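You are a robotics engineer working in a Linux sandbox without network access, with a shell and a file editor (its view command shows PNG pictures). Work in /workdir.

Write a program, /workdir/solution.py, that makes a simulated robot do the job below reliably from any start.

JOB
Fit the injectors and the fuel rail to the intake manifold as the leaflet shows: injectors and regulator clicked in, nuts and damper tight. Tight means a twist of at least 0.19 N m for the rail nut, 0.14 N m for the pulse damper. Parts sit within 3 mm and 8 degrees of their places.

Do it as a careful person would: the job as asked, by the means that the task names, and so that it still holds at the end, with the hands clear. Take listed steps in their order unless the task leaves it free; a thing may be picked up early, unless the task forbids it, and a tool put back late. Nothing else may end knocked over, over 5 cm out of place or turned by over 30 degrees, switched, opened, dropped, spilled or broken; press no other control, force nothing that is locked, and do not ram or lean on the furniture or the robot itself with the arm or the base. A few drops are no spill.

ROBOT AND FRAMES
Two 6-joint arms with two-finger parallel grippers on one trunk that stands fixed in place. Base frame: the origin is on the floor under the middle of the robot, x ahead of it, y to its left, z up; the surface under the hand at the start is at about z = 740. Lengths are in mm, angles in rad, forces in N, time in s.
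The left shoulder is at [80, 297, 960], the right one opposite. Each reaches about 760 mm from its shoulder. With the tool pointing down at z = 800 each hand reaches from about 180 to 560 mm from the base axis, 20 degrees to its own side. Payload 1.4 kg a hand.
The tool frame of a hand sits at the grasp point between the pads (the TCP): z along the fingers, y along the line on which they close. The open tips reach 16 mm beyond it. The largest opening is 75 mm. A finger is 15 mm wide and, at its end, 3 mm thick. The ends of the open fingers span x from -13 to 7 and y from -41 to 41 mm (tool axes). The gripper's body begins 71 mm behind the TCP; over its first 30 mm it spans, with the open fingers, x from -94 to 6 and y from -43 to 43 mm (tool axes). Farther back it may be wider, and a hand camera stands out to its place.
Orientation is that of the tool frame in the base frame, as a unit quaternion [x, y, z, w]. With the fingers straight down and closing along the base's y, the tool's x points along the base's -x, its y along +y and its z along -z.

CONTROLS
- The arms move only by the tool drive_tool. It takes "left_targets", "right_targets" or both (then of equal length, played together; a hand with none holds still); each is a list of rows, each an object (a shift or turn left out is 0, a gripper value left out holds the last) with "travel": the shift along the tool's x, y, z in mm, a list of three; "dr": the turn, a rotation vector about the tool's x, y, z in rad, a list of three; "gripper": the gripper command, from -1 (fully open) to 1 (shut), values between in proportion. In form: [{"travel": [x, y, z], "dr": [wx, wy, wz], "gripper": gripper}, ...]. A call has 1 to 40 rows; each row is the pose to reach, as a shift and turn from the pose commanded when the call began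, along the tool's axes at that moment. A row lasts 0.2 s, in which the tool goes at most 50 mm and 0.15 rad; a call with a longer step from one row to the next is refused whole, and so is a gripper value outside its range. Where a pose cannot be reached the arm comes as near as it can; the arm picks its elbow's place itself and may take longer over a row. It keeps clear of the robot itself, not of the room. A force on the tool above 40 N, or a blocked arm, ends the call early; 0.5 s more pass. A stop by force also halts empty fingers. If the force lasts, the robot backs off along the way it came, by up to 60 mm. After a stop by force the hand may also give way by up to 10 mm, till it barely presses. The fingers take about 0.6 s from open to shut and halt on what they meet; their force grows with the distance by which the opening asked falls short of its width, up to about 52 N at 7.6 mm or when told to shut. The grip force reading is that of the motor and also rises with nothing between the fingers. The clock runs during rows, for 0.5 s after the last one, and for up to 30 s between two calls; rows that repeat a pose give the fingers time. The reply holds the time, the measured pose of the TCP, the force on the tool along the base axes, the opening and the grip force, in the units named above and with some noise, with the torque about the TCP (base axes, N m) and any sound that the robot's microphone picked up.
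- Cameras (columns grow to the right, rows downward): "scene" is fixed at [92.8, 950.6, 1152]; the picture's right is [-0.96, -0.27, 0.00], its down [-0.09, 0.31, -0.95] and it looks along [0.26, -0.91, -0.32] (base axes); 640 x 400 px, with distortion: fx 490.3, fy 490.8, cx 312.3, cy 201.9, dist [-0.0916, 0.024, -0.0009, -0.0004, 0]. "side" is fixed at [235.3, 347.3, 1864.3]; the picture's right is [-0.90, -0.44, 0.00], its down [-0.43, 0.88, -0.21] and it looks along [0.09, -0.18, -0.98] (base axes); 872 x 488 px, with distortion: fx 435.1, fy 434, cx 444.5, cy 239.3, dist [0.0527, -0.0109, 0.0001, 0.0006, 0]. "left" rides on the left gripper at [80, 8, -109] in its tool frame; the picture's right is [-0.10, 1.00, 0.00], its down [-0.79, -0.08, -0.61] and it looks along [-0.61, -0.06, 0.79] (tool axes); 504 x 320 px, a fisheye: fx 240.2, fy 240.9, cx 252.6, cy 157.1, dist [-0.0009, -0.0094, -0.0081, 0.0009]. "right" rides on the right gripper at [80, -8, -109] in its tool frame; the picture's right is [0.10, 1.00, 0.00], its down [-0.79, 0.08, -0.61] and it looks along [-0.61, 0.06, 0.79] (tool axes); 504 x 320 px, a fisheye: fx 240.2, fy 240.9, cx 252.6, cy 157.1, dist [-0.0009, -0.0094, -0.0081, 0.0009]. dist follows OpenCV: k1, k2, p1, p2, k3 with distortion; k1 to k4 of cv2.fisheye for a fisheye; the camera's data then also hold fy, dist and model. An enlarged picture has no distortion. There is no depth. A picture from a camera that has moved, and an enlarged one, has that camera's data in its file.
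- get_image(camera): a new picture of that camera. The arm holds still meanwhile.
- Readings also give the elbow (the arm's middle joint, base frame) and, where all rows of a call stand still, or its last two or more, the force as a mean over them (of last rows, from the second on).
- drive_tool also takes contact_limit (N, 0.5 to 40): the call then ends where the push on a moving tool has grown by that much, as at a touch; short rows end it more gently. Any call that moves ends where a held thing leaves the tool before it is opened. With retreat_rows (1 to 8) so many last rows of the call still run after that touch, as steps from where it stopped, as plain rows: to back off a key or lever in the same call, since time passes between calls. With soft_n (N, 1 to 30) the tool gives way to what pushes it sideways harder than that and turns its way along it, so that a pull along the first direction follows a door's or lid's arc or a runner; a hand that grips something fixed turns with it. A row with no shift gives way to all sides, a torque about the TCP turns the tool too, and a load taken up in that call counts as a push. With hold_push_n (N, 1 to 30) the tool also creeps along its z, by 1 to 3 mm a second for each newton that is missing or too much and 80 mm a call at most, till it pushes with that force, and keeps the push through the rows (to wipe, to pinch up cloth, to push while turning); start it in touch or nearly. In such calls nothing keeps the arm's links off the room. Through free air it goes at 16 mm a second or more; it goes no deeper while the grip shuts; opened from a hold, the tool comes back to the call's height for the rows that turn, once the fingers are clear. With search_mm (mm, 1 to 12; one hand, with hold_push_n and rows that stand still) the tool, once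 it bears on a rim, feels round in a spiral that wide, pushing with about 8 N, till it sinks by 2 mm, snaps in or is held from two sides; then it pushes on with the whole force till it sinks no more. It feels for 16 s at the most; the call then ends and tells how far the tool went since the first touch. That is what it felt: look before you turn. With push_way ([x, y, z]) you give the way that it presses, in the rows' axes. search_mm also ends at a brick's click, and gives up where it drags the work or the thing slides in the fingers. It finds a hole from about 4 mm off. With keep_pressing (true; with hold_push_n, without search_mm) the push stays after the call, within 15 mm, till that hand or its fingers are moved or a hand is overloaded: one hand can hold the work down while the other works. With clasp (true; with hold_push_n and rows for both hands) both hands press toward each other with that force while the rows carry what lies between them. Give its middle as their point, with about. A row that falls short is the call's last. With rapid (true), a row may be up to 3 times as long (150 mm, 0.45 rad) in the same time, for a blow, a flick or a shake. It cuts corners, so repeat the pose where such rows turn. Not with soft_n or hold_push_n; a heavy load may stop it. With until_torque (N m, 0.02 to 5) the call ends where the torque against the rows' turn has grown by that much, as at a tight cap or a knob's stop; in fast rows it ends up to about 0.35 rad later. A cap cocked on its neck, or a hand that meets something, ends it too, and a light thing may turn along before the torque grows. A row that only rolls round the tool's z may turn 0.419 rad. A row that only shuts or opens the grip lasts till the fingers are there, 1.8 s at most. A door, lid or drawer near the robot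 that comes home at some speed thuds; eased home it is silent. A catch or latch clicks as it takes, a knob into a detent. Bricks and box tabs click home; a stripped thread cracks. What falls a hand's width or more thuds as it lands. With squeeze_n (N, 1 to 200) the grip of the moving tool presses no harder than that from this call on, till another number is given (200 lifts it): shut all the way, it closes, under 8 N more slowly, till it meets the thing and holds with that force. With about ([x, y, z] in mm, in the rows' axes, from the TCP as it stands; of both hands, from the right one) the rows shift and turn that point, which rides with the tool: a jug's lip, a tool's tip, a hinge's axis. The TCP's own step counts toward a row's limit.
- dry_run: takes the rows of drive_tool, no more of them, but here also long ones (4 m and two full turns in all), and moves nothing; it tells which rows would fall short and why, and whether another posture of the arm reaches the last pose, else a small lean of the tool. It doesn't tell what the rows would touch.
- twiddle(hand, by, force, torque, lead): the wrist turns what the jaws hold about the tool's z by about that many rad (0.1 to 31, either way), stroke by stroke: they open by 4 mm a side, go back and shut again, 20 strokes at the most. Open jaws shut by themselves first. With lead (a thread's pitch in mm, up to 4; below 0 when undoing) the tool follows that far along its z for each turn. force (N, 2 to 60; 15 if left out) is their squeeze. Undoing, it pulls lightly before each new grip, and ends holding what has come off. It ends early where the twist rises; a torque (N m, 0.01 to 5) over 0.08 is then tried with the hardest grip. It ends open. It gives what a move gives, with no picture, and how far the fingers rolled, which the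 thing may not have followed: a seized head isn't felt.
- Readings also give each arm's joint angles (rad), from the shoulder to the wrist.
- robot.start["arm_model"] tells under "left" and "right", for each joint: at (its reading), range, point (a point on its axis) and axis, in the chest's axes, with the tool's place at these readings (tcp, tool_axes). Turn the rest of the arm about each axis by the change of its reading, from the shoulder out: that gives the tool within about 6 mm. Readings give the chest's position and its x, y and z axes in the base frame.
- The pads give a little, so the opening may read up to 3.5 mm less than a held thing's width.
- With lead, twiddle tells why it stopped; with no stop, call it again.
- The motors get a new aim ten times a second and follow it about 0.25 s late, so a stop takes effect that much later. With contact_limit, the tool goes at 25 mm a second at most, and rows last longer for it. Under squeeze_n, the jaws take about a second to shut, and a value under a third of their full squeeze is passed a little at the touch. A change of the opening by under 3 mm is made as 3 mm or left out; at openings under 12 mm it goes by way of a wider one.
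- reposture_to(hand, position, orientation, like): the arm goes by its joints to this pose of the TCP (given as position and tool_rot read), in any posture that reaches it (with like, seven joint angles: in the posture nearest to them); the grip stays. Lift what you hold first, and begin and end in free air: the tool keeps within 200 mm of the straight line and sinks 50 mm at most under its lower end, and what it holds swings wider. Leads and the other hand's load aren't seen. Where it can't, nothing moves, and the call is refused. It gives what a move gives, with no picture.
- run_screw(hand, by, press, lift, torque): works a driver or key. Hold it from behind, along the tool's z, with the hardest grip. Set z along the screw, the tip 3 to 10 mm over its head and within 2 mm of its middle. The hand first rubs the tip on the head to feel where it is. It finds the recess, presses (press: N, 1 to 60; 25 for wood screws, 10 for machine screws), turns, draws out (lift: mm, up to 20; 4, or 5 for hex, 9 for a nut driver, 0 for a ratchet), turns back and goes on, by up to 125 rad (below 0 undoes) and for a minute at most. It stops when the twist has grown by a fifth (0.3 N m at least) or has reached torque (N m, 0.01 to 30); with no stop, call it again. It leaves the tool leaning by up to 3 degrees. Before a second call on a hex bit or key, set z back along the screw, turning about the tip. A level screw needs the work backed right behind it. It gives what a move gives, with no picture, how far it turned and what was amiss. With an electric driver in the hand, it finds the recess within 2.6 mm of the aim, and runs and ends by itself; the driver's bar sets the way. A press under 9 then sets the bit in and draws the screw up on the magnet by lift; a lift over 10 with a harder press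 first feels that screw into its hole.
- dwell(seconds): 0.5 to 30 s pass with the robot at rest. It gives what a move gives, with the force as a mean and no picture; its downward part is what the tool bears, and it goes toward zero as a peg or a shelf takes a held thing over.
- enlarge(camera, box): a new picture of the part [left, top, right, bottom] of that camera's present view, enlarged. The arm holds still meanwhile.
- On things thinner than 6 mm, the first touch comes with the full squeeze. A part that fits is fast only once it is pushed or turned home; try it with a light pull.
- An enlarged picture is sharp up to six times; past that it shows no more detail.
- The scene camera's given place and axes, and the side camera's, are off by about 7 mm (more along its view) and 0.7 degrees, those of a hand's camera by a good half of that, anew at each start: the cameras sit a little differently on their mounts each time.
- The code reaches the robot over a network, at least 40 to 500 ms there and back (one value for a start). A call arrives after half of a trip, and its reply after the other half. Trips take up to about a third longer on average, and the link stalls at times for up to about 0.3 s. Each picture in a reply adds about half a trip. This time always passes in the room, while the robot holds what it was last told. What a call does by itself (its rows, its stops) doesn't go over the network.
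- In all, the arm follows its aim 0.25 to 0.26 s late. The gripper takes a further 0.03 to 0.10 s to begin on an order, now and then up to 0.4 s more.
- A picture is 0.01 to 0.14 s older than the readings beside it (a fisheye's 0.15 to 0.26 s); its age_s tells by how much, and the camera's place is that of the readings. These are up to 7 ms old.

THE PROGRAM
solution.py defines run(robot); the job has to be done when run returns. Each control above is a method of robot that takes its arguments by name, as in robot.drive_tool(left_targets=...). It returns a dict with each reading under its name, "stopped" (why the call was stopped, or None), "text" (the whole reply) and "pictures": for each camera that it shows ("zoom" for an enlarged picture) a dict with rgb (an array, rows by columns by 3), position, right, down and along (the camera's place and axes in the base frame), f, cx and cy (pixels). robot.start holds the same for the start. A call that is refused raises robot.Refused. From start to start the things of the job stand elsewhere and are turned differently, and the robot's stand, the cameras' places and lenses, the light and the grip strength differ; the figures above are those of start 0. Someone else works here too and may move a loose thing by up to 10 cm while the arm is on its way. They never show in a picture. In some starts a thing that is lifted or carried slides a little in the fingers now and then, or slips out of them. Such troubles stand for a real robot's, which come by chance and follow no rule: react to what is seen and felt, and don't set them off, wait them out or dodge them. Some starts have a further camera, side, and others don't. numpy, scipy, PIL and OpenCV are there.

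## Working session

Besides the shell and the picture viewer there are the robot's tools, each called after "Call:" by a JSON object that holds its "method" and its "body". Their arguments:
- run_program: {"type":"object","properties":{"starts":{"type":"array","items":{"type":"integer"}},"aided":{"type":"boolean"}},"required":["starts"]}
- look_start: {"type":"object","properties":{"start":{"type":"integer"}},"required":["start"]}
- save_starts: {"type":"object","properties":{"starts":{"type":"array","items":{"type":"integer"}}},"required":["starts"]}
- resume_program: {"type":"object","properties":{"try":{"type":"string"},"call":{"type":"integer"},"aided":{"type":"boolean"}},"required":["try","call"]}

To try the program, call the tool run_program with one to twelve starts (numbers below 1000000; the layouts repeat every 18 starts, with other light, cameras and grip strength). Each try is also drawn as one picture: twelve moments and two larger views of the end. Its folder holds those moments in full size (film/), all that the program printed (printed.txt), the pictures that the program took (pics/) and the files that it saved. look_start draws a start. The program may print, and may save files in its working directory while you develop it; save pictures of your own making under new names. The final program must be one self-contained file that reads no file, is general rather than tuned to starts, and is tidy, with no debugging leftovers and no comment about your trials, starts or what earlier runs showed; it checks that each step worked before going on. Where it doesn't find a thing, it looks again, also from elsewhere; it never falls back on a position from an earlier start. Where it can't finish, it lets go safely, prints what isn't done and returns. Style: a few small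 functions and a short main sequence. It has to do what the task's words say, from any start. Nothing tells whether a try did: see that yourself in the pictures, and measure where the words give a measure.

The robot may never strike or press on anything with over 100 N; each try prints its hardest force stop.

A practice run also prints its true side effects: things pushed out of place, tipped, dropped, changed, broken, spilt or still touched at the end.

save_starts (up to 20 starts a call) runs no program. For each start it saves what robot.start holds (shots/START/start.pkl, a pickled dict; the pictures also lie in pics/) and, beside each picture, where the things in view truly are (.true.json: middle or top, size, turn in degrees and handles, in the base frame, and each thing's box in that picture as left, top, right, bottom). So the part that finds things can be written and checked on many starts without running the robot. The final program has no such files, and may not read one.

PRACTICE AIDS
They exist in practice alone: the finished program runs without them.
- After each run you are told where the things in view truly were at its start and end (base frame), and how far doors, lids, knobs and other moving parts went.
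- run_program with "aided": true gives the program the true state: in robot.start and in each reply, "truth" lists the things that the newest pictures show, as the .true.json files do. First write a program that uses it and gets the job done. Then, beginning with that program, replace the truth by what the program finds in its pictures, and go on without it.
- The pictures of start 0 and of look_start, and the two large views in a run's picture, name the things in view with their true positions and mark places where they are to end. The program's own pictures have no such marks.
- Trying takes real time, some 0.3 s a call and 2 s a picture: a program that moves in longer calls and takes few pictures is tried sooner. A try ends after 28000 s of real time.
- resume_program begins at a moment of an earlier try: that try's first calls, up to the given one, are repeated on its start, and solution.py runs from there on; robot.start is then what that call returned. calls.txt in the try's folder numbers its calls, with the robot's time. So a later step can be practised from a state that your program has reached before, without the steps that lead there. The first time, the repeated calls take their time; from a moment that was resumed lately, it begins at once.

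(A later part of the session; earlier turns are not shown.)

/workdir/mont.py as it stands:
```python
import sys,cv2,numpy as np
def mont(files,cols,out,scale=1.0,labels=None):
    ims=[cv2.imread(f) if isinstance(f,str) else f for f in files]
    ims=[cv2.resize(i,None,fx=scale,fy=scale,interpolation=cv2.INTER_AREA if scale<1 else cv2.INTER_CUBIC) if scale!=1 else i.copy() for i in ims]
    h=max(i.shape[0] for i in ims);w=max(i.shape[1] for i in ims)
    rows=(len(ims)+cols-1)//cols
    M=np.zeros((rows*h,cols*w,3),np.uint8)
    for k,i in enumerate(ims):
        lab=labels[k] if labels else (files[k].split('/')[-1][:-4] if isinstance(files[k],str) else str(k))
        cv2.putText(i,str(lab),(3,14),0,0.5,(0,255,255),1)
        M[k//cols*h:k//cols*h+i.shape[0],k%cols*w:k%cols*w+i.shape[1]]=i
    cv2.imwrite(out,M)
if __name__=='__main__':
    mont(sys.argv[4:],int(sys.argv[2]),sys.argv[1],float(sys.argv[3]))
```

View /tmp/m.png

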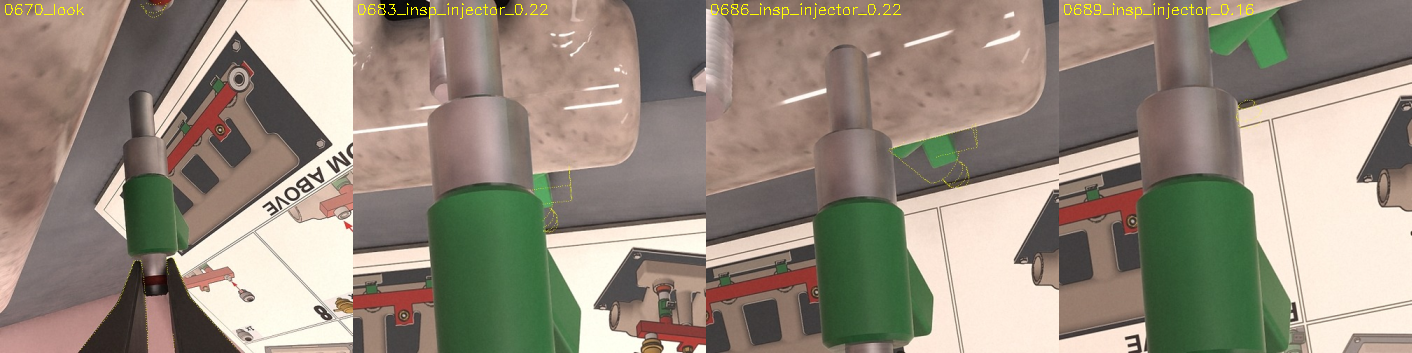

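```bash
cd /workdir && P=runs/060_start76/pics; Q=runs/060_start81/pics; python3 mont.py /tmp/m.png 4 0.8 $P/1032_*.png $P/1033_*.png runs/060_start76/ov/1038_look.jpg runs/060_start76/ov/1054_hold1.jpg $Q/1312_*.png $Q/1313_*.png runs/060_start81/ov/1318_look.jpg runs/060_start81/ov/1334_hold1.jpg
```

```text
[ WARN:0@0.008] global loadsave.cpp:275 findDecoder imread_('runs/060_start76/pics/1032_*.png'): can't open/read file: check file path/integrity
[ WARN:0@0.017] global loadsave.cpp:275 findDecoder imread_('runs/060_start81/pics/1312_*.png'): can't open/read file: check file path/integrity
[ WARN:0@0.017] global loadsave.cpp:275 findDecoder imread_('runs/060_start81/pics/1313_*.png'): can't open/read file: check file path/integrity
Traceback (most recent call last):
  File "/workdir/mont.py", line 14, in <module>
    mont(sys.argv[4:],int(sys.argv[2]),sys.argv[1],float(sys.argv[3]))
    ~~~~^^^^^^^^^^^^^^^^^^^^^^^^^^^^^^^^^^^^^^^^^^^^^^^^^^^^^^^^^^^^^^
  File "/workdir/mont.py", line 4, in mont
    ims=[cv2.resize(i,None,fx=scale,fy=scale,interpolation=cv2.INTER_AREA if scale<1 else cv2.INTER_CUBIC) if scale!=1 else i.copy() for i in ims]
         ~~~~~~~~~~^^^^^^^^^^^^^^^^^^^^^^^^^^^^^^^^^^^^^^^^^^^^^^^^^^^^^^^^^^^^^^^^^^^^^^^^^^^^^^^^^^^^^^^
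cv2.error: OpenCV(4.12.0) /io/opencv/modules/imgproc/src/resize.cpp:4208: error: (-215:Assertion failed) !ssize.empty() in function 'resize'
```

View /tmp/m.png

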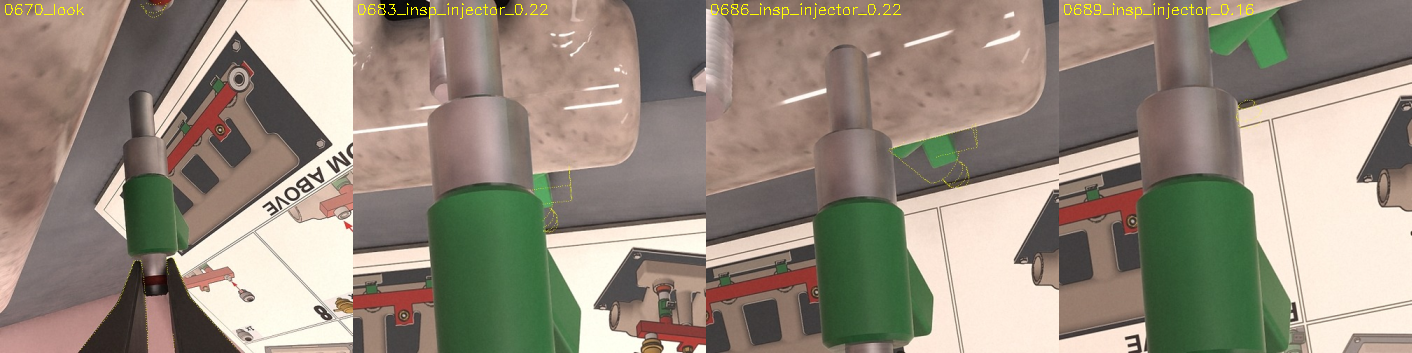

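```bash
cd /workdir && wc -l src/*.py && cat build.sh && cat src/a_geometry.py src/b_models.py
```

```text
   251 src/a_geometry.py
   161 src/b_models.py
   138 src/c_view.py
   216 src/d_arm.py
   166 src/e_routes.py
   159 src/f_sight.py
   193 src/g_find.py
   259 src/h_survey.py
   213 src/i_plan.py
   233 src/j_handle.py
    74 src/k_screw.py
   172 src/l_job.py
   107 src/m_main.py
  2342 total
#!/bin/bash
cd /workdir
if [ -n "$1" ]; then cat src/*.py dev/tail_common.py "$@" > solution.py; else cat src/*.py > solution.py; fi
python3 -m py_compile solution.py && wc -l solution.py
"""Fits seals, injectors, spacers, fuel rail, nuts, regulator and damper to the intake manifold.

Lengths are in mm, angles in rad, and poses are 4 x 4 matrices in the base frame.
"""
import contextlib
import functools
import itertools
import re

import cv2
import numpy as np
from scipy import ndimage
from scipy.spatial import ConvexHull
from scipy.spatial.transform import Rotation

# ---------------------------------------------------------------- geometry

X, Y, Z = np.eye(3)
TIP = 4.0
norm = np.linalg.norm


def unit(v):
    v = np.asarray(v, float)
    return v / np.maximum(norm(v, axis=-1, keepdims=True), 1e-9)


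def turn(vector):
    return cv2.Rodrigues(np.asarray(vector, float))[0]


def turns(axis, angles):
    """Turns about one axis, by each of the angles."""
    cross, a = np.cross(np.eye(3), axis), np.asarray(angles)[..., None, None]
    return np.eye(3) + np.sin(a) * cross + (1 - np.cos(a)) * (cross @ cross)


def turn_vector(rot):
    return Rotation.from_matrix(rot[..., :3, :3]).as_rotvec()


def pose(place=(0, 0, 0), rot=np.eye(3)):
    out = np.zeros(np.broadcast_shapes(np.shape(place)[:-1], np.shape(rot)[:-2]) + (4, 4))
    out[..., :3, :3], out[..., :3, 3], out[..., 3, 3] = rot, place, 1
    return out


def upright(place, yaw=0.0):
    return pose(place, turn(Z * yaw))


def inverse(t):
    return np.linalg.inv(t)


def apply(t, points):
    """The points, carried by a pose or by each of many."""
    shift = t[:3, 3] if t.ndim == 2 else t[..., None, :3, 3]
    return np.asarray(points, float) @ np.swapaxes(t[..., :3, :3], -1, -2) + shift


def shifted(t, shift):
    return pose(t[..., :3, 3] + shift, t[..., :3, :3])


def turned(t, vector, point):
    """The pose t, turned about a point of the frame that it is given in."""
    rot = turn(vector)
    return pose(point + rot @ (t[:3, 3] - point), rot @ t[:3, :3])


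def nudged(t, step):
    """The pose t, shifted and turned along its own axes."""
    return t @ pose(step[:3], turn(step[3:]))


def difference(a, b):
    """The shift and turn along a's axes that lead to b."""
    d = inverse(a) @ b
    return np.concatenate([d[..., :3, 3], turn_vector(d)], -1)


def frame(place, z_axis, x_hint):
    z_axis = unit(z_axis)
    x_axis = unit(x_hint - z_axis * (z_axis @ x_hint))
    return pose(place, np.c_[x_axis, np.cross(z_axis, x_axis), z_axis])


def angle(a, b):
    return float(np.arccos(np.clip(unit(a) @ unit(b), -1, 1)))


def wrap(a, period=2 * np.pi):
    return (a + period / 2) % period - period / 2


def yaw_of(t):
    return float(np.arctan2(t[1, 0], t[0, 0]))


def spaced(length, step):
    count = max(1, int(length / step))
    return (np.arange(count) + 0.5) / count


def grid(*axes):
    return np.stack(np.meshgrid(*axes, indexing="ij"), -1).reshape(-1, len(axes))


class Tube:
    """A cylinder or cone along the z of its own frame, with an optional bore."""

    def __init__(self, z0, z1, r0, r1=None, bore=0.0, at=np.eye(4), colour=None, edges="01s"):
        self.z0, self.z1, self.r0, self.r1 = z0, z1, r0, r0 if r1 is None else r1
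        self.bore, self.at, self.back, self.colour, self.edges = bore, at, inverse(at), colour, edges
        r = max(self.r0, self.r1)
        self.corners = apply(at, grid([-r, r], [-r, r], [z0, z1]))
        self.middle, self.reach = self.corners.mean(0), np.hypot((z1 - z0) / 2, r)

    def distance(self, points):
        p = apply(self.back, points)
        r, z = np.hypot(p[..., 0], p[..., 1]), p[..., 2]
        side = r - self.r0 - (self.r1 - self.r0) * np.clip((z - self.z0) / (self.z1 - self.z0), 0, 1)
        if self.bore:
            side = np.maximum(side, self.bore - r)
        end = np.maximum(self.z0 - z, z - self.z1)
        return np.minimum(np.maximum(side, end), 0) + np.hypot(np.maximum(side, 0), np.maximum(end, 0))

    def outline(self, eye, step):
        """Points and tangents of the rims (edges 0 and 1) and of the sides as the eye sees them (s)."""
        points, tangents = [np.zeros((0, 3))], [np.zeros((0, 3))]
        for key, z, outer in (("0", self.z0, self.r0), ("1", self.z1, self.r1)):
            for r in (outer, self.bore):
                if r and key in self.edges:
                    a = 2 * np.pi * spaced(max(2 * np.pi * round(r), 12 * step), step)
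                    points.append(np.c_[r * np.cos(a), r * np.sin(a), np.full(len(a), z)])
                    tangents.append(np.c_[-np.sin(a), np.cos(a), 0 * a])
        e = apply(self.back, eye)
        level = self.r0 + (self.r1 - self.r0) * (e[2] - self.z0) / (self.z1 - self.z0)
        if "s" in self.edges and abs(level) < np.hypot(e[0], e[1]):
            for sign in (-1, 1):
                a = np.arctan2(e[1], e[0]) + sign * np.arccos(level / np.hypot(e[0], e[1]))
                out = np.array([np.cos(a), np.sin(a), 0])
                p, q = out * self.r0 + Z * self.z0, out * self.r1 + Z * self.z1
                s = spaced(round(self.z1 - self.z0), step)[:, None]
                points.append(p + s * (q - p))
                tangents.append(unit(q - p) + 0 * s)
        return apply(self.at, np.vstack(points)), np.vstack(tangents) @ self.at[:3, :3].T


class Box:
    """A box between two corners in its own frame."""

    def __init__(self, low, high, at=np.eye(4), colour=None, edges="xyz"):
        self.half = (np.array(high, float) - low) / 2
        self.at = at @ pose(low + self.half)
        self.back, self.colour, self.edges = inverse(self.at), colour, edges
        self.corners = apply(self.at, grid(*np.c_[-self.half, self.half]))
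        self.middle, self.reach = self.at[:3, 3], norm(self.half)

    def distance(self, points):
        d = np.abs(apply(self.back, points)) - self.half
        return np.minimum(d.max(-1), 0) + norm(np.maximum(d, 0), axis=-1)

    def outline(self, eye, step):
        """Points and tangents of the edges along the named axes."""
        points, tangents = [np.zeros((0, 3))], [np.zeros((0, 3))]
        for k in ["xyz".index(key) for key in self.edges]:
            s = 2 * spaced(round(2 * self.half[k]), step) - 1
            for a, b in itertools.product((-1, 1), repeat=2):
                points.append(np.roll(np.c_[s, a + 0 * s, b + 0 * s], k, axis=1) * self.half)
                tangents.append(np.tile(np.eye(3)[k], (len(s), 1)))
        return apply(self.at, np.vstack(points)), np.vstack(tangents) @ self.at[:3, :3].T


class Hull:
    """The convex solid round some corners; its edges are the given pairs of them."""

    def __init__(self, corners, edges=(), colour=None):
        self.corners, self.edges, self.colour = np.array(corners, float), list(edges), colour
        self.planes = np.unique(ConvexHull(self.corners).equations.round(6), axis=0)
        self.middle = (self.corners.min(0) + self.corners.max(0)) / 2
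        self.reach = norm(self.corners - self.middle, axis=1).max()

    def distance(self, points):
        return (points @ self.planes[:, :3].T + self.planes[:, 3]).max(-1)

    def outline(self, eye, step):
        points, tangents = [np.zeros((0, 3))], [np.zeros((0, 3))]
        for p, q in (self.corners[list(pair)] for pair in self.edges):
            s = spaced(round(norm(q - p)), step)[:, None]
            points.append(p + s * (q - p))
            tangents.append(unit(q - p) + 0 * s)
        return np.vstack(points), np.vstack(tangents)


def hexagon(z0, z1, flats, colour=None):
    """A hexagonal prism with two of its corners on the x axis."""
    corners = [turn(Z * k * np.pi / 3) @ [flats / 3 ** 0.5, 0, z] for z in (z0, z1) for k in range(6)]
    return Hull(corners, [e for k in range(6) for e in ((k, k + 6), (k + 6, (k + 1) % 6 + 6))], colour)


class Shape(list):
    """The solids that a thing is made of. Its tips are the middles of balls in the ends of its thin rods."""

    def __init__(self, *solids):
        super().__init__(solids)
        self.boxes = np.array([[solid.corners.min(0), solid.corners.max(0)] for solid in solids])
        self.low, self.high = self.boxes[:, 0].min(0), self.boxes[:, 1].max(0)
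        self.middle, self.reach = (self.low + self.high) / 2, norm(self.high - self.low) / 2
        self.tips = np.reshape([apply(solid.at, Z * (solid.z1 - TIP)) for solid in solids
                                if isinstance(solid, Tube) and 2 < solid.r1 < 6], (-1, 3))

    def distance(self, points, limit=1e3):
        """How far the points lie outside, up to a limit."""
        out = np.full(len(points), float(limit))
        for solid, (low, high) in zip(self, self.boxes):
            near = np.flatnonzero(((points > low - limit) & (points < high + limit)).all(1))
            if len(near):
                out[near] = np.minimum(out[near], solid.distance(points[near]))
        return out

    def skin(self, step):
        """Points on the surface, about a step apart."""
        points = grid(*[np.linspace(a - 1, b + 1, int((b - a) / step) + 2) for a, b in zip(self.low, self.high)])
        points = points[np.abs(self.distance(points)) < 0.6 * step]
        for _ in range(4):
            away = np.transpose([self.distance(points + e) - self.distance(points - e) for e in np.eye(3) * 0.05])
            points = points - unit(away) * self.distance(points)[:, None]
        return points

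    def hides(self, points, eye):
        """Which of the points the shape hides from the eye; both are given in its frame."""
        out = np.zeros(len(points), bool)
        rays, length = unit(eye - points), norm(eye - points, axis=1)
        for solid in [self] + self:
            along = ((solid.middle - points) * rays).sum(1)
            miss = norm(points + along[:, None] * rays - solid.middle, axis=1)
            live = np.flatnonzero(~out & (miss < solid.reach) & (along > -solid.reach) & (along < length + solid.reach))
            if solid is self:
                if not len(live):
                    break
                continue
            gone = np.maximum(along[live] - solid.reach, 0.8)
            while len(live):
                d = solid.distance(points[live] + gone[:, None] * rays[live])
                out[live[d < -0.15]] = True
                gone = gone + np.maximum(d, 0.7 + 0.03 * np.minimum(gone, 50))
                keep = (d >= -0.15) & (gone < np.minimum(along[live] + solid.reach, length[live]))
                live, gone = live[keep], gone[keep]
        return out


# ---------------------------------------------------------------- the things, as solids

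TABLE = 740.0
TO_X, TO_Y, DOWN = pose(rot=turn(Y * np.pi / 2)), pose(rot=turn(-X * np.pi / 2)), turn(Y * np.pi)
PORTS = np.array([[0, y, 0] for y in (132.0, 44.0, -44.0, -132.0)])
STUDS = np.array([[26, y, 0] for y in (88.0, -88.0)])
SOCKET, NIPPLE = np.array([0, -160.0, 0]), np.array([0, 160.0, 0])
PORT_FLOOR, PORT_TOP, BOSS_TOP, RAIL_SEAT, STUD_TOP, BOARD_TOP = 42.5, 47.0, 97.0, 102.7, 148.0, 26.0
PINCH = np.array([1.0, 0, 10.0])


@functools.lru_cache(maxsize=None)
def fingers(gap):
    tip = [[7, 0, 15.5], [7, 2.75, 15.5], [9.6, 6.7, -16], [7, 0, -16], [-5, 0, 15.5], [-5, 2.75, 15.5],
           [-23.4, 0.2, -8], [-15, 5.7, -16]]
    blade = [[7, 0, -16], [9.6, 6.7, -16], [12.6, 19.7, -52], [7, 2.2, -52], [-23.4, 0.2, -8], [-41.6, 1.6, -28],
             [-50, 8, -52], [-50, 12, -52]]
    root = [[-41, 2, -29], [-41, 7, -30], [-93, 3, -51], [-93, 16, -52], [-93, 3, -63], [-93, 22, -63], [7, 3, -63],
            [10, 23, -63], [7, 3, -52], [10, 20, -52]]
    pieces = (tip, [(0, 1), (1, 2), (0, 4), (4, 6)]), (blade, [(1, 2), (4, 5)]), (root, [])
    return Shape(*[Hull((corners + Y * (gap / 2 + 0.2)) * [1, side, 1], edges)
                   for corners, edges in pieces for side in (1, -1)], Box([-95, -44, -88], [12, 44, -63], edges=""))


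HAND_BODY = Shape(Tube(-195, -88, 29, at=pose([-43, 0, 0])), Box([-126, -29, -205], [-70, 29, -150]),
                  Box([-20, -9, -124], [80, 9, -116]), Box([75, -19, -133], [101, 19, -107]))
STAND = Shape(Box([-70, -432, 700], [170, 432, 865]), Tube(865, 1900, 45))
# From the manifold: the walls and the next workplace, and the corners of parts of the table between them.
ROOM = [Shape(Box(low, high)) for low, high in (
    ([-700, -700, -100], [700, -590, 900]), ([550, -700, -100], [700, 1200, 900]),
    ([-110, 525, 0], [120, 700, 65]), ([-200, 700, 0], [400, 1200, 350]))]
WORKPLACE, INNER_TABLE = ([-197, -560], [440, 530]), ([-185, -540], [250, 510])


class Kind:
    """What is known of a kind of thing.

    It is gripped across its spine's z at one of the stations (height, width), from one of so many sides.
    Twins are the turns that leave it as it is; rests are the poses in which it lies on a level.
    """

    def __init__(self, name, *solids, stations=(), sides=1, spine=np.eye(4), twins=(np.eye(4),), rests=(np.eye(4),),
                 squeeze=200):
        self.name, self.shape, self.squeeze = name, Shape(*solids), squeeze
        self.stations, self.sides, self.spine = stations, sides, spine
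        self.twins, self.rests = np.array(twins), rests
        self.colour = next((solid.colour for solid in solids if solid.colour), None)
        self.unpainted = [Shape(solid) for solid in solids if not solid.colour]

    def paint(self):
        """Some points within the parts that have the kind's colour."""
        painted = Shape(*[solid for solid in self.shape if solid.colour])
        points = np.random.default_rng(0).uniform(painted.low, painted.high, (4000, 3))
        return points[painted.distance(points) < 0][:50]

    def skin(self):
        return self.shape.skin(np.clip(self.shape.reach / 7, 4, 12))


def spun(count):
    return pose(rot=turns(Z, np.arange(count) * 2 * np.pi / count))


def either_way_up(height):
    return np.concatenate([spun(24), spun(24) @ pose(Z * height, DOWN)])


def lying(height, slope=0.0, roll=0.0):
    """The pose of a thing whose z points along x and rises by the slope."""
    return pose(Z * height, turn(Y * (np.pi / 2 - slope)) @ turn(Z * roll))


MANIFOLD = Kind(
    "manifold",
    Box([-40, -196, 0], [148, 196, 5], edges="xy"), Box([-39.5, -60.4, 5], [-23.7, 60.4, 5.3], edges="xy"),
    Box([-21, -169, 5], [21, 169, 37], edges=""), Tube(-182, 150, 30, at=pose([112, 0, 37.6]) @ TO_Y, edges=""),
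    *[Tube(37, PORT_TOP, 16.5, bore=11.5, at=pose(p), edges="1") for p in PORTS],
    *[Tube(0, 95, 15, at=frame(p + Z * 21, [100, -0.12 * p[1], 15], Z), edges="") for p in PORTS],
    *[Tube(45, BOSS_TOP, 12.5, 10.5, at=pose(p), edges="1s") for p in STUDS],
    *[Tube(BOSS_TOP, STUD_TOP - 1, 3.9, at=pose(p), edges="s") for p in STUDS],
    *[Tube(STUD_TOP - 1, STUD_TOP, 3.9, 2.9, at=pose(p), edges="1") for p in STUDS],
    *[Tube(5, 9.5, 5.5, at=pose([x, y, 0]), edges="1") for x in (-29, 137) for y in (-185, 185)])
SEAL_BOARD = Kind(
    "seal board", Box([-105, -65, 0], [105, 65, BOARD_TOP], colour="wood"),
    *[Tube(20, BOARD_TOP, 5.5, at=pose([x, y, 0]), edges="1") for x in (-10, 62) for y in (-32, 32)])
FITTINGS_BOARD = Kind(
    "fittings board", Box([-105, -75, 0], [105, 75, BOARD_TOP], colour="wood"),
    Tube(20, BOARD_TOP, 5.5, at=pose([70, 43, 0]), edges="1"))
RAIL_REST = Kind("rail rest", Box([-24, -110, 0], [24, 110, 8], colour="wood"),
                 *[Box([-20, y - 18, 8], [20, y + 18, 28], colour="wood") for y in (-88, 88)], twins=spun(2))
LEAFLET = Kind("leaflet", Box([0, -215, 0], [2, 215, 305], at=pose(rot=turn(Y * 0.45)), colour="white", edges="yz"))
DRIVER = Kind("nut driver", Tube(0, 30, 8, edges=""), Tube(30, 106, 14, colour="yellow", edges="1s"), twins=spun(24))
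SEAL = Kind(
    "seal", Tube(0.8, 12.2, 11, bore=5.1, colour="orange"), Tube(0, 13, 10.2, bore=5.9, colour="orange", edges="01"),
    stations=[(13, 22), (10, 22)], twins=either_way_up(13), rests=[np.eye(4), lying(11)], squeeze=6)
SPACER = Kind(
    "spacer", Tube(0, 34, 9.3, bore=5.1, colour="black"),
    stations=[(27, 18.6), (19, 18.6)], twins=either_way_up(34), rests=[np.eye(4), lying(9.3)])
NUT = Kind(
    "nut", Tube(0, 1.2, 8.5, colour="gold", edges="1"), hexagon(1.2, 10, 13, "gold"), Tube(9, 10, 4.15, edges="1"),
    stations=[(10.5, 13)], twins=spun(6), rests=[np.eye(4), lying(8.3, -0.22, np.pi / 6)])
DAMPER = Kind(
    "damper", Tube(0, 10, 10.5, edges=""), Tube(10, 11.7, 14.3, 15.7, edges=""), Tube(11.7, 23.3, 15.7),
    Tube(23.3, 25, 15.7, 14.3, edges=""), Tube(25, 28.3, 7.7, colour="dark", edges="0s"), Tube(28.3, 30, 7.7, 6.5, edges="1s"),
    stations=[(20, 31.4)], twins=spun(24), rests=[np.eye(4), lying(15.7)])
INJECTOR = Kind(
    "injector", Tube(0, 1.2, 3.3, 4.4, edges="0"), Tube(1.2, 19.7, 4.4, edges="s"), Tube(19.7, 34.2, 8.1, edges="0s"),
    Tube(34.2, 62.8, 10, colour="green"), Tube(62.8, 72.3, 5.2, edges="s"), Tube(72.3, 75.8, 5.5),
    Tube(75.8, 80, 5.2, 3.5, edges="1s"),
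    Box([-5.6, -7.6, 0], [5.6, 7.6, 26.5], at=pose(Z * 43.3, turn(-Y * 1.14)), colour="green"),
    stations=[(27, 16.2), (40, 20), (56, 20), (74, 11)], sides=16,
    rests=[lying(10, 0, side * 1.47) for side in (1, -1)])
REGULATOR = Kind(
    "regulator", Tube(0, 1, 3.9, 4.9, edges="0"), Tube(1, 10.2, 4.9, colour="gold", edges="s"),
    Tube(10.2, 12.75, 12.8, 15.2, edges="01s"), Tube(12.75, 21.1, 15.2, colour="gold", edges="s"),
    Tube(21.1, 25, 17.5, colour="gold"), Tube(25, 40.5, 14.2, colour="gold", edges="1s"),
    Tube(40.5, 43, 14.2, 11.4, edges="1s"), Tube(10, 32.5, 2.4, at=pose(Z * 36.4) @ TO_X, colour="gold", edges="1s"),
    stations=[(23, 35), (35, 28.4)], sides=16,
    rests=[lying(23, -0.23, roll) for roll in np.linspace(1.2, 2 * np.pi - 1.2, 9)] + [pose(Z * 43, DOWN)])
RAIL = Kind(
    "rail", Box([-9.7, -180, 15.8], [9.7, 180, 32.6], colour="red", edges="z"),
    Box([-8.5, -180, 14.6], [8.5, 180, 33.8], colour="red", edges="x"),
    *[Tube(-180, 180, 1.2, at=pose(p) @ TO_Y, colour="red", edges="s") for p in grid([-8.5, 8.5], [0], [15.8, 32.6])],
    *[Box(p + [-16.3, -13, 28.5], p + [13.2, 13, 33.8], colour="red") for p in STUDS],
    *[Tube(28.5, 33.8, 4.7, at=pose(p), edges="1") for p in STUDS],
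    *[Tube(0, 14.6, 9.6, at=pose(p), colour="red", edges="0s") for p in PORTS],
    Tube(33.8, 45, 9.8, bore=5.5, at=pose(SOCKET), edges="1s"),
    Tube(33.8, 37.1, 9, at=pose(NIPPLE), edges="1s"), Tube(37.1, 47, 4.7, at=pose(NIPPLE), edges=""),
    stations=[(y, 20) for y in (0, -18, 18)], sides=4, spine=pose(Z * 24) @ TO_Y,
    rests=[pose(Z * 14), np.eye(4), pose(Z * 10, turn(-Y * np.pi / 2))])


class Thing:
    """A thing in the room. While an arm holds it, hold is its pose in that tool's frame.

    Sunk is how far it must rise to be out of its seat, and caught tells that it is on its thread.
    """

    def __init__(self, kind, at):
        self.kind, self.shape, self.rest = kind, kind.shape, at
        self.arm, self.hold, self.seat = None, None, None
        self.sunk, self.caught, self.fitted = 0.0, False, False

    @property
    def at(self):
        return self.arm.at @ self.hold if self.arm else self.rest

    @property
    def middle(self):
        return apply(self.at, self.shape.middle)

    def put(self, at):
        """Takes note that the thing is seen at a pose."""
        if self.arm:
            self.arm.at = at @ inverse(self.hold)
        else:
            self.rest = at
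```

```bash
cd /workdir && cat src/c_view.py src/f_sight.py
```

```text
# ---------------------------------------------------------------- pictures

# An edge of a strongly coloured part shows that colour on one side: these weigh red, green and blue for it.
PAINTS = {"orange": [0.85, -0.3, -0.55], "green": [-0.85, 1.4, -0.55], "red": [1.0, -0.9, -0.1]}


class View:
    """A picture with its lens and the camera's pose (x right, y down, z along the view)."""

    def __init__(self, picture):
        self.rgb = np.ascontiguousarray(picture["rgb"])
        self.model = picture.get("model", "pinhole")
        self.dist = np.asarray(picture.get("dist", np.zeros(5)), float)
        self.focal = np.array([picture["f"], picture.get("fy", picture["f"])], float)
        self.centre = np.array([picture["cx"], picture["cy"]], float)
        self.size = np.array(self.rgb.shape[1::-1])
        self.given = frame(picture["position"], picture["along"], np.asarray(picture["right"], float))
        self.at = self.given
        self.smooth = cv2.GaussianBlur(np.log(self.rgb.astype(np.float32) + 12), (0, 0), 0.8)

    def pixels(self, local):
        """Where points given in the camera's frame show."""
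        k, flat, z = self.dist, local[..., :2], local[..., 2:]
        r = np.maximum(norm(flat, axis=-1, keepdims=True), 1e-9)
        if self.model == "fisheye":
            a = np.minimum(np.arctan2(r, z), 1.45)
            return flat / r * a * np.polyval([k[3], k[2], k[1], k[0], 1], a * a) * self.focal + self.centre
        flat = flat / np.maximum(z, 0.2 * r)
        r2 = np.minimum((flat ** 2).sum(-1, keepdims=True), 2.0)
        skew = 2 * flat * (flat @ k[[3, 2]])[..., None] + r2 * k[[3, 2]]
        return (flat * (1 + k[0] * r2 + k[1] * r2 ** 2) + skew) * self.focal + self.centre

    def project(self, points):
        return self.pixels(apply(inverse(self.at), points))

    def rays(self, pixels):
        flat = (np.asarray(pixels, float).reshape(-1, 1, 2) - self.centre) / self.focal
        if self.model == "fisheye":
            flat = cv2.fisheye.undistortPoints(flat, np.eye(3), self.dist)
        else:
            flat = cv2.undistortPoints(flat, np.eye(3), self.dist)
        return unit(np.c_[flat[:, 0], np.ones(len(flat))]) @ self.at[:3, :3].T

    def on_level(self, pixels, z):
        rays = self.rays(pixels)
        return self.at[:3, 3] + rays * ((z - self.at[2, 3]) / np.minimum(rays[:, 2:], -1e-3))

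    def inside(self, pixels, margin=0):
        ok = ((pixels >= margin) & (pixels <= self.size - 1 - margin)).all(-1)
        if self.model == "fisheye":
            ok &= norm(pixels - self.centre, axis=-1) < 0.485 * self.size[0] - margin
        return ok


def sample(image, pixels):
    p = pixels.astype(np.float32)
    return cv2.remap(image, p[..., 0], p[..., 1], cv2.INTER_LINEAR, borderMode=cv2.BORDER_REPLICATE)


class Outline:
    """The edges of a shape that a view shows, as points. The shape's pose is given in the camera's frame."""

    def __init__(self, view, shape, local, screens=(), step=None):
        self.view, self.shape, self.eye = view, shape, inverse(local)[:3, 3]
        parts = [solid.outline(self.eye, step or np.clip(shape.reach / 40, 0.7, 2.5)) for solid in shape]
        points, tangents = (np.vstack([part[i] for part in parts]) for i in (0, 1))
        index = np.flatnonzero(view.inside(view.pixels(apply(local, points)), 3))
        for screen, at in [(shape, local), *screens]:
            if len(index):
                back = inverse(at)
                index = index[~screen.hides(apply(back @ local, points[index]), back[:3, 3])]
        self.points, self.tangents = points[index], tangents[index]
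        self.paint = np.repeat([PAINTS.get(solid.colour, 0 * X) for solid in shape], [len(part[0]) for part in parts], 0)[index]
        self.scale = view.focal[0] / norm(self.points - self.eye, axis=1)
        self.place(local)

    def holds_for(self, local):
        return angle(inverse(local)[:3, 3] - self.shape.middle, self.eye - self.shape.middle) < 0.03

    def place(self, local):
        self.origin = self.view.pixels(apply(local, self.points))
        self.along = unit(self.view.pixels(apply(local, self.points + 0.1 * self.tangents)) - self.origin)
        self.normal = self.along[:, ::-1] * [1, -1]

    def moved(self, local):
        return ((self.view.pixels(apply(local, self.points)) - self.origin) * self.normal).sum(-1)

    def search(self, span):
        """For each point, the picture's edges within a span: their offsets and strengths, and how sharply to aim."""
        if not len(self.points):
            return np.zeros((0, 4)), np.zeros((0, 4)), np.zeros(0)
        span = np.clip(span * np.median(self.scale), 3, 60)
        steps = np.arange(-int(span) - 2, int(span) + 3)
        line = self.origin[:, None] + steps[None, :, None] * self.normal[:, None]
        profile = sum(sample(self.view.smooth, line + k * self.along[:, None]) for k in (-1.5, 0, 1.5)) / 3
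        slope = norm(profile[:, 2:] - profile[:, :-2], axis=-1) * self.view.inside(line[:, 1:-1], 1)
        before, here, after = slope[:, :-2], slope[:, 1:-1], slope[:, 2:]
        tinge = ndimage.maximum_filter1d(((profile - self.view.arm.grey) * self.paint[:, None]).sum(-1), 7)[:, 2:-2]
        painted = np.where(self.paint.any(1)[:, None], np.clip(tinge / 0.2 - 0.5, 0.05, 1), 1)
        peaks = np.where((here > before) & (here >= after), here * painted, 0)
        exact = steps[2:-2] + 0.5 * (before - after) / np.minimum(before - 2 * here + after, -1e-6)
        best = np.argsort(-peaks, axis=1)[:, :4]
        peaks = np.take_along_axis(peaks, best, 1)
        strength = peaks ** 2 / (peaks ** 2 + 0.15 ** 2) * np.sqrt(peaks / (peaks[:, :1] + 1e-6))
        return np.take_along_axis(exact, best, 1) * (peaks > 0), strength, np.full(len(peaks), max(span / 5.5, 0.75))


def fit(place, spread, spans, start=None):
    """Adjusts numbers, which are zero give or take their spread, till shapes lie on the pictures' edges.

    place(numbers) lists (view, shape, its pose in the camera's frame, what may hide it). Edges are sought
    within each of the spans in turn. Returns the numbers, their covariance and the outlines, each with
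    the sureness of its points.
    """
    spread, eye = np.asarray(spread, float), np.eye(len(spread))
    x, outlines = np.zeros(len(spread)) if start is None else start / spread, itertools.repeat(None)
    for span in spans:
        items = place(x * spread)
        outlines = [old if old and old.holds_for(item[2]) else Outline(*item) for old, item in zip(outlines, items)]
        for outline, item in zip(outlines, items):
            outline.place(item[2])
        offset, strength, sharp = (np.concatenate(column) for column in zip(*[o.search(span) for o in outlines]))
        varied = np.array([[item[2] for item in place((x + e) * spread)] for e in eye * 1e-3])
        slope = np.hstack([outline.moved(varied[:, i]) for i, outline in enumerate(outlines)]).T * 1e3
        play, move = 0.2 * np.concatenate([outline.scale for outline in outlines]), np.zeros(len(x))
        for width in np.geomspace(2.6, 1, 10)[:, None] * sharp:
            gap = offset - (slope @ move)[:, None]
            share = strength * np.exp(-0.5 * (gap / width[:, None]) ** 2)
            sure = share.sum(1) / (share.sum(1) + 0.15)
            weight = 0.5 * sure / (width ** 2 + play ** 2)
            stiffness = slope.T @ (slope * weight[:, None]) + eye
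            move += np.linalg.solve(stiffness, slope.T @ (weight * (share * gap).sum(1) / (share.sum(1) + 1e-9)) - x - move)
        x = x + move
    for outline, part in zip(outlines, np.split(sure, np.cumsum([len(outline.points) for outline in outlines]))):
        outline.sure = part
    return x * spread, np.linalg.inv(stiffness) * np.outer(spread, spread), outlines


# ---------------------------------------------------------------- finding things

@functools.lru_cache(maxsize=3)
def edge_maps(view, blur):
    """For each of eight directions, how much more of an edge across it each pixel is than its surroundings."""
    dx, dy = (cv2.Sobel(view.smooth, cv2.CV_32F, *order) / 4 for order in ((1, 0), (0, 1)))
    xx, xy, yy = ((a * b).sum(-1) for a, b in ((dx, dx), (dx, dy), (dy, dy)))
    maps = []
    for a in np.arange(8) * np.pi / 8:
        share = (xx * np.cos(a) ** 2 + xy * np.sin(2 * a) + yy * np.sin(a) ** 2) / (xx + yy + 1e-9)
        edge = (share ** 3 * (xx + yy) / (xx + yy + 0.04)).astype(np.float32)
        maps.append(cv2.GaussianBlur(edge, (0, 0), blur) - cv2.blur(edge, (41, 41)))
    return np.array(maps)


def screens_for(view, but):
    """What may hide a thing in a view, with poses in the camera's frame."""
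    back = inverse(view.at)
    others = [(thing.shape, back @ thing.at) for thing in view.arm.things if thing is not but]
    other_hand = view.arm.other
    return view.hand + others + [(shape, back @ other_hand.at) for shape in (fingers(round(other_hand.gap)), HAND_BODY)]


def edge_scores(view, maps, outline, pixels):
    """How well an outline lies on edges, for many places in the picture of its points."""
    bins = np.round(np.arctan2(outline.normal[:, 1], outline.normal[:, 0]) * 8 / np.pi).astype(int) % 8
    whole = np.clip(pixels.round().astype(int), 0, view.size - 1)
    return (maps[bins, whole[..., 1], whole[..., 0]] * view.inside(pixels)).sum(-1) / (len(bins) + 5)


def sureness(outlines):
    sure = np.concatenate([outline.sure for outline in outlines])
    return sure.sum() / (len(sure) + 8)


def first_sight(view, manifold, reach):
    """The sureness, pose and doubt of a camera, when both it and the manifold's place are hardly known."""
    def fitted(camera, start=None):
        swings = [difference(camera, turned(camera, axis * 1e-3, manifold.middle)) * 70 for axis in np.eye(3)]
        root = np.transpose([*np.eye(6)[:3] * 12, *swings])
        numbers, doubt, outlines = fit(
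            lambda x: [(view, manifold.shape, inverse(nudged(camera, root @ x)) @ manifold.at, view.hand)],
            np.ones(6), [22, 16, 10, 5, 3], start)
        return sureness(outlines), nudged(camera, root @ numbers), root @ doubt @ root.T

    maps, guesses = edge_maps(view, 2.2), []
    shifts = grid(np.arange(-reach, reach, 4.5), np.arange(-1.4 * reach, 1.4 * reach, 4.5), [0])
    for yaw in np.arange(-0.24, 0.25, 0.04):
        at = manifold.at @ upright([0, 0, 0], yaw)
        outline = Outline(view, manifold.shape, inverse(view.at) @ at, step=14)
        scores = edge_scores(view, maps, outline, view.project(apply(at, outline.points) + shifts[:, None]))
        guesses += [(scores[i], shifted(at, shifts[i])) for i in np.argsort(-scores)[:60]]
    best = max((fitted(manifold.at @ inverse(at) @ view.at) for _, at in apart(guesses, 25)[:8]), key=lambda one: one[0])
    for start in np.r_[np.eye(6)[2:], -np.eye(6)[2:]] * 1.3:
        best = max(best, fitted(best[1], start), key=lambda one: one[0])
    return best


def apart(guesses, gap):
    """The best guesses (score, pose), without those that lie near a better one."""
    kept = []
    for score, at in sorted(guesses, key=lambda guess: -guess[0]):
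        if all(norm(at[:3, 3] - other[:3, 3]) + 40 * norm(at[:3, :3] - other[:3, :3]) > gap for _, other in kept):
            kept.append((score, at))
    return kept


def play_of(thing, spread=None):
    """The axes, in a thing's frame, along and about which its pose is in doubt, and by how much."""
    if not thing.arm:
        return pose(thing.shape.middle), spread or [0.8, 0.8, 0.5, 0.002, 0.025, 0.004]
    tool, spine = inverse(thing.hold), thing.kind.spine[:3, 2]
    axes = frame(apply(tool, PINCH), spine, np.cross(tool[:3, 1], spine))
    return axes, [3, 1, 5, 0.01, 0.05, 0.004] if thing.kind is RAIL else [2, 1, 2, 0.02, 0.06, 0.04]


def measure(views, thing=None, spread=None, good=0.52):
    """Fits the cameras, and a thing, to the manifold and to what is fitted to it, all at once. Tells how well.

    It starts anew from elsewhere, some times, till the fit is good.
    """
    arms, things = list(dict.fromkeys(view.arm for view in views)), views[0].arm.things
    free = [other for other in things if other is thing or other.fitted and other.kind is RAIL]
    shown = [things[0], *free] + [other for other in things if other.fitted and other.kind is INJECTOR and other not in free]
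    roots, plays = [arm.root() for arm in arms], [play_of(other, spread if other is thing else None) for other in free]
    screens = {(view, other): screens_for(view, other) for view in views for other in shown}

    def poses(x):
        steps = iter(x.reshape(-1, 6))
        at = {arm: nudged(arm.at @ arm.mount, root @ next(steps)) for arm, root in zip(arms, roots)}
        for other, (axes, _) in zip(free, plays):
            base = other.seat if other.fitted else other.rest
            base = at[other.arm] @ inverse(other.arm.mount) @ other.hold if other.arm else base
            at[other] = base @ nudged(axes, next(steps)) @ inverse(axes)
        return at

    def placed(x):
        at = poses(x)
        backs = {arm: inverse(at[arm]) for arm in arms}
        return [(view, other.shape, backs[view.arm] @ at.get(other, other.rest), screens[view, other])
                for view in views for other in shown]

    def attempt(spans, start=None):
        numbers, doubt, outlines = fit(placed, spread, spans, start)
        groups = [[o for o in outlines if o.view.arm is arm and o.shape is not (thing and thing.shape)] for arm in arms]
        groups += [outlines[shown.index(thing)::len(shown)]] if thing else []
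        return [sureness(group) for group in groups], numbers, doubt

    spread, wide = np.concatenate([np.ones(6 * len(arms))] + [play for _, play in plays]), [9, 5, 2.5, 1.2]
    things_still = np.where(np.arange(len(spread)) < 6 * len(arms), 1, 0.02)
    found = [attempt([1.5, 1.2], fit(placed, spread * things_still, wide[:3])[0]), attempt(wide)]
    for count, start in enumerate([*np.random.default_rng(0).normal(0, spread, (8, len(spread))), None]):
        sure, numbers, doubt = max(found, key=lambda one: min(one[0]) + one[0][-1])
        if start is None or min(sure) > 0.52 and sure[-1] > good:
            break
        found.append(attempt(wide[1:], numbers + start * (things_still < 1)) if count % 2 else attempt(wide, start))
    if min(sure) > 0.38:
        at = poses(numbers)
        for i, (arm, root) in enumerate(zip(arms, roots)):
            arm.learn(at[arm], root @ doubt[6 * i:6 * i + 6, 6 * i:6 * i + 6] @ root.T * (1 if sure[i] > 0.5 else 100))
        for other in free:
            other.rest, other.hold = at[other], inverse(other.arm.at) @ at[other] if other.arm else None
        for view in views:
            view.at = at[view.arm]
    return min(sure)


def twist_of(views, thing):
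    """By how much a thing is turned about its axis from its known pose, going by the part that sticks out of it."""
    stub, yaws, scores = Shape(thing.shape[-1]), np.arange(-30, 31) * 0.02, 0
    for view in (view for view in views if view.model != "fisheye"):
        local, maps = inverse(view.at) @ thing.at, edge_maps(view, 1.5)
        screens = screens_for(view, thing) + [(Shape(*thing.shape[:-1]), local)]
        outlines = [Outline(view, stub, local @ upright(0 * Z, yaw), screens, 1.5) for yaw in yaws]
        scores = scores + np.array([edge_scores(view, maps, outline, outline.origin) for outline in outlines])
    return yaws[np.argmax(scores)] if np.ndim(scores) else 0.0


def pictures(arm, points, size):
    """A whole picture, and enlarged ones of those points that the camera can see."""
    arm.rest()
    whole = arm.picture()
    return [whole] + [arm.picture(point, size) for point in np.array(points)[in_sight(whole, points)]]


def fit_mount(arm):
    """Learns from the fingers' outlines how the camera sits on the hand."""
    views = []
    for gap in (22, 75):
        arm.jaws(gap)
        arm.rest()
        views.append((arm.picture(apply(arm.at, [-8, 0, 0]), 125), fingers(round(arm.gap, 1))))
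    mount = arm.mount
    numbers, _, outlines = fit(lambda x: [(view, shape, inverse(nudged(mount, x)), [], 1.0) for view, shape in views],
                               [3] * 3 + [0.005] * 3, [8, 4, 1.8, 1])
    if sureness(outlines) > 0.4:
        arm.mount = nudged(mount, numbers)
```

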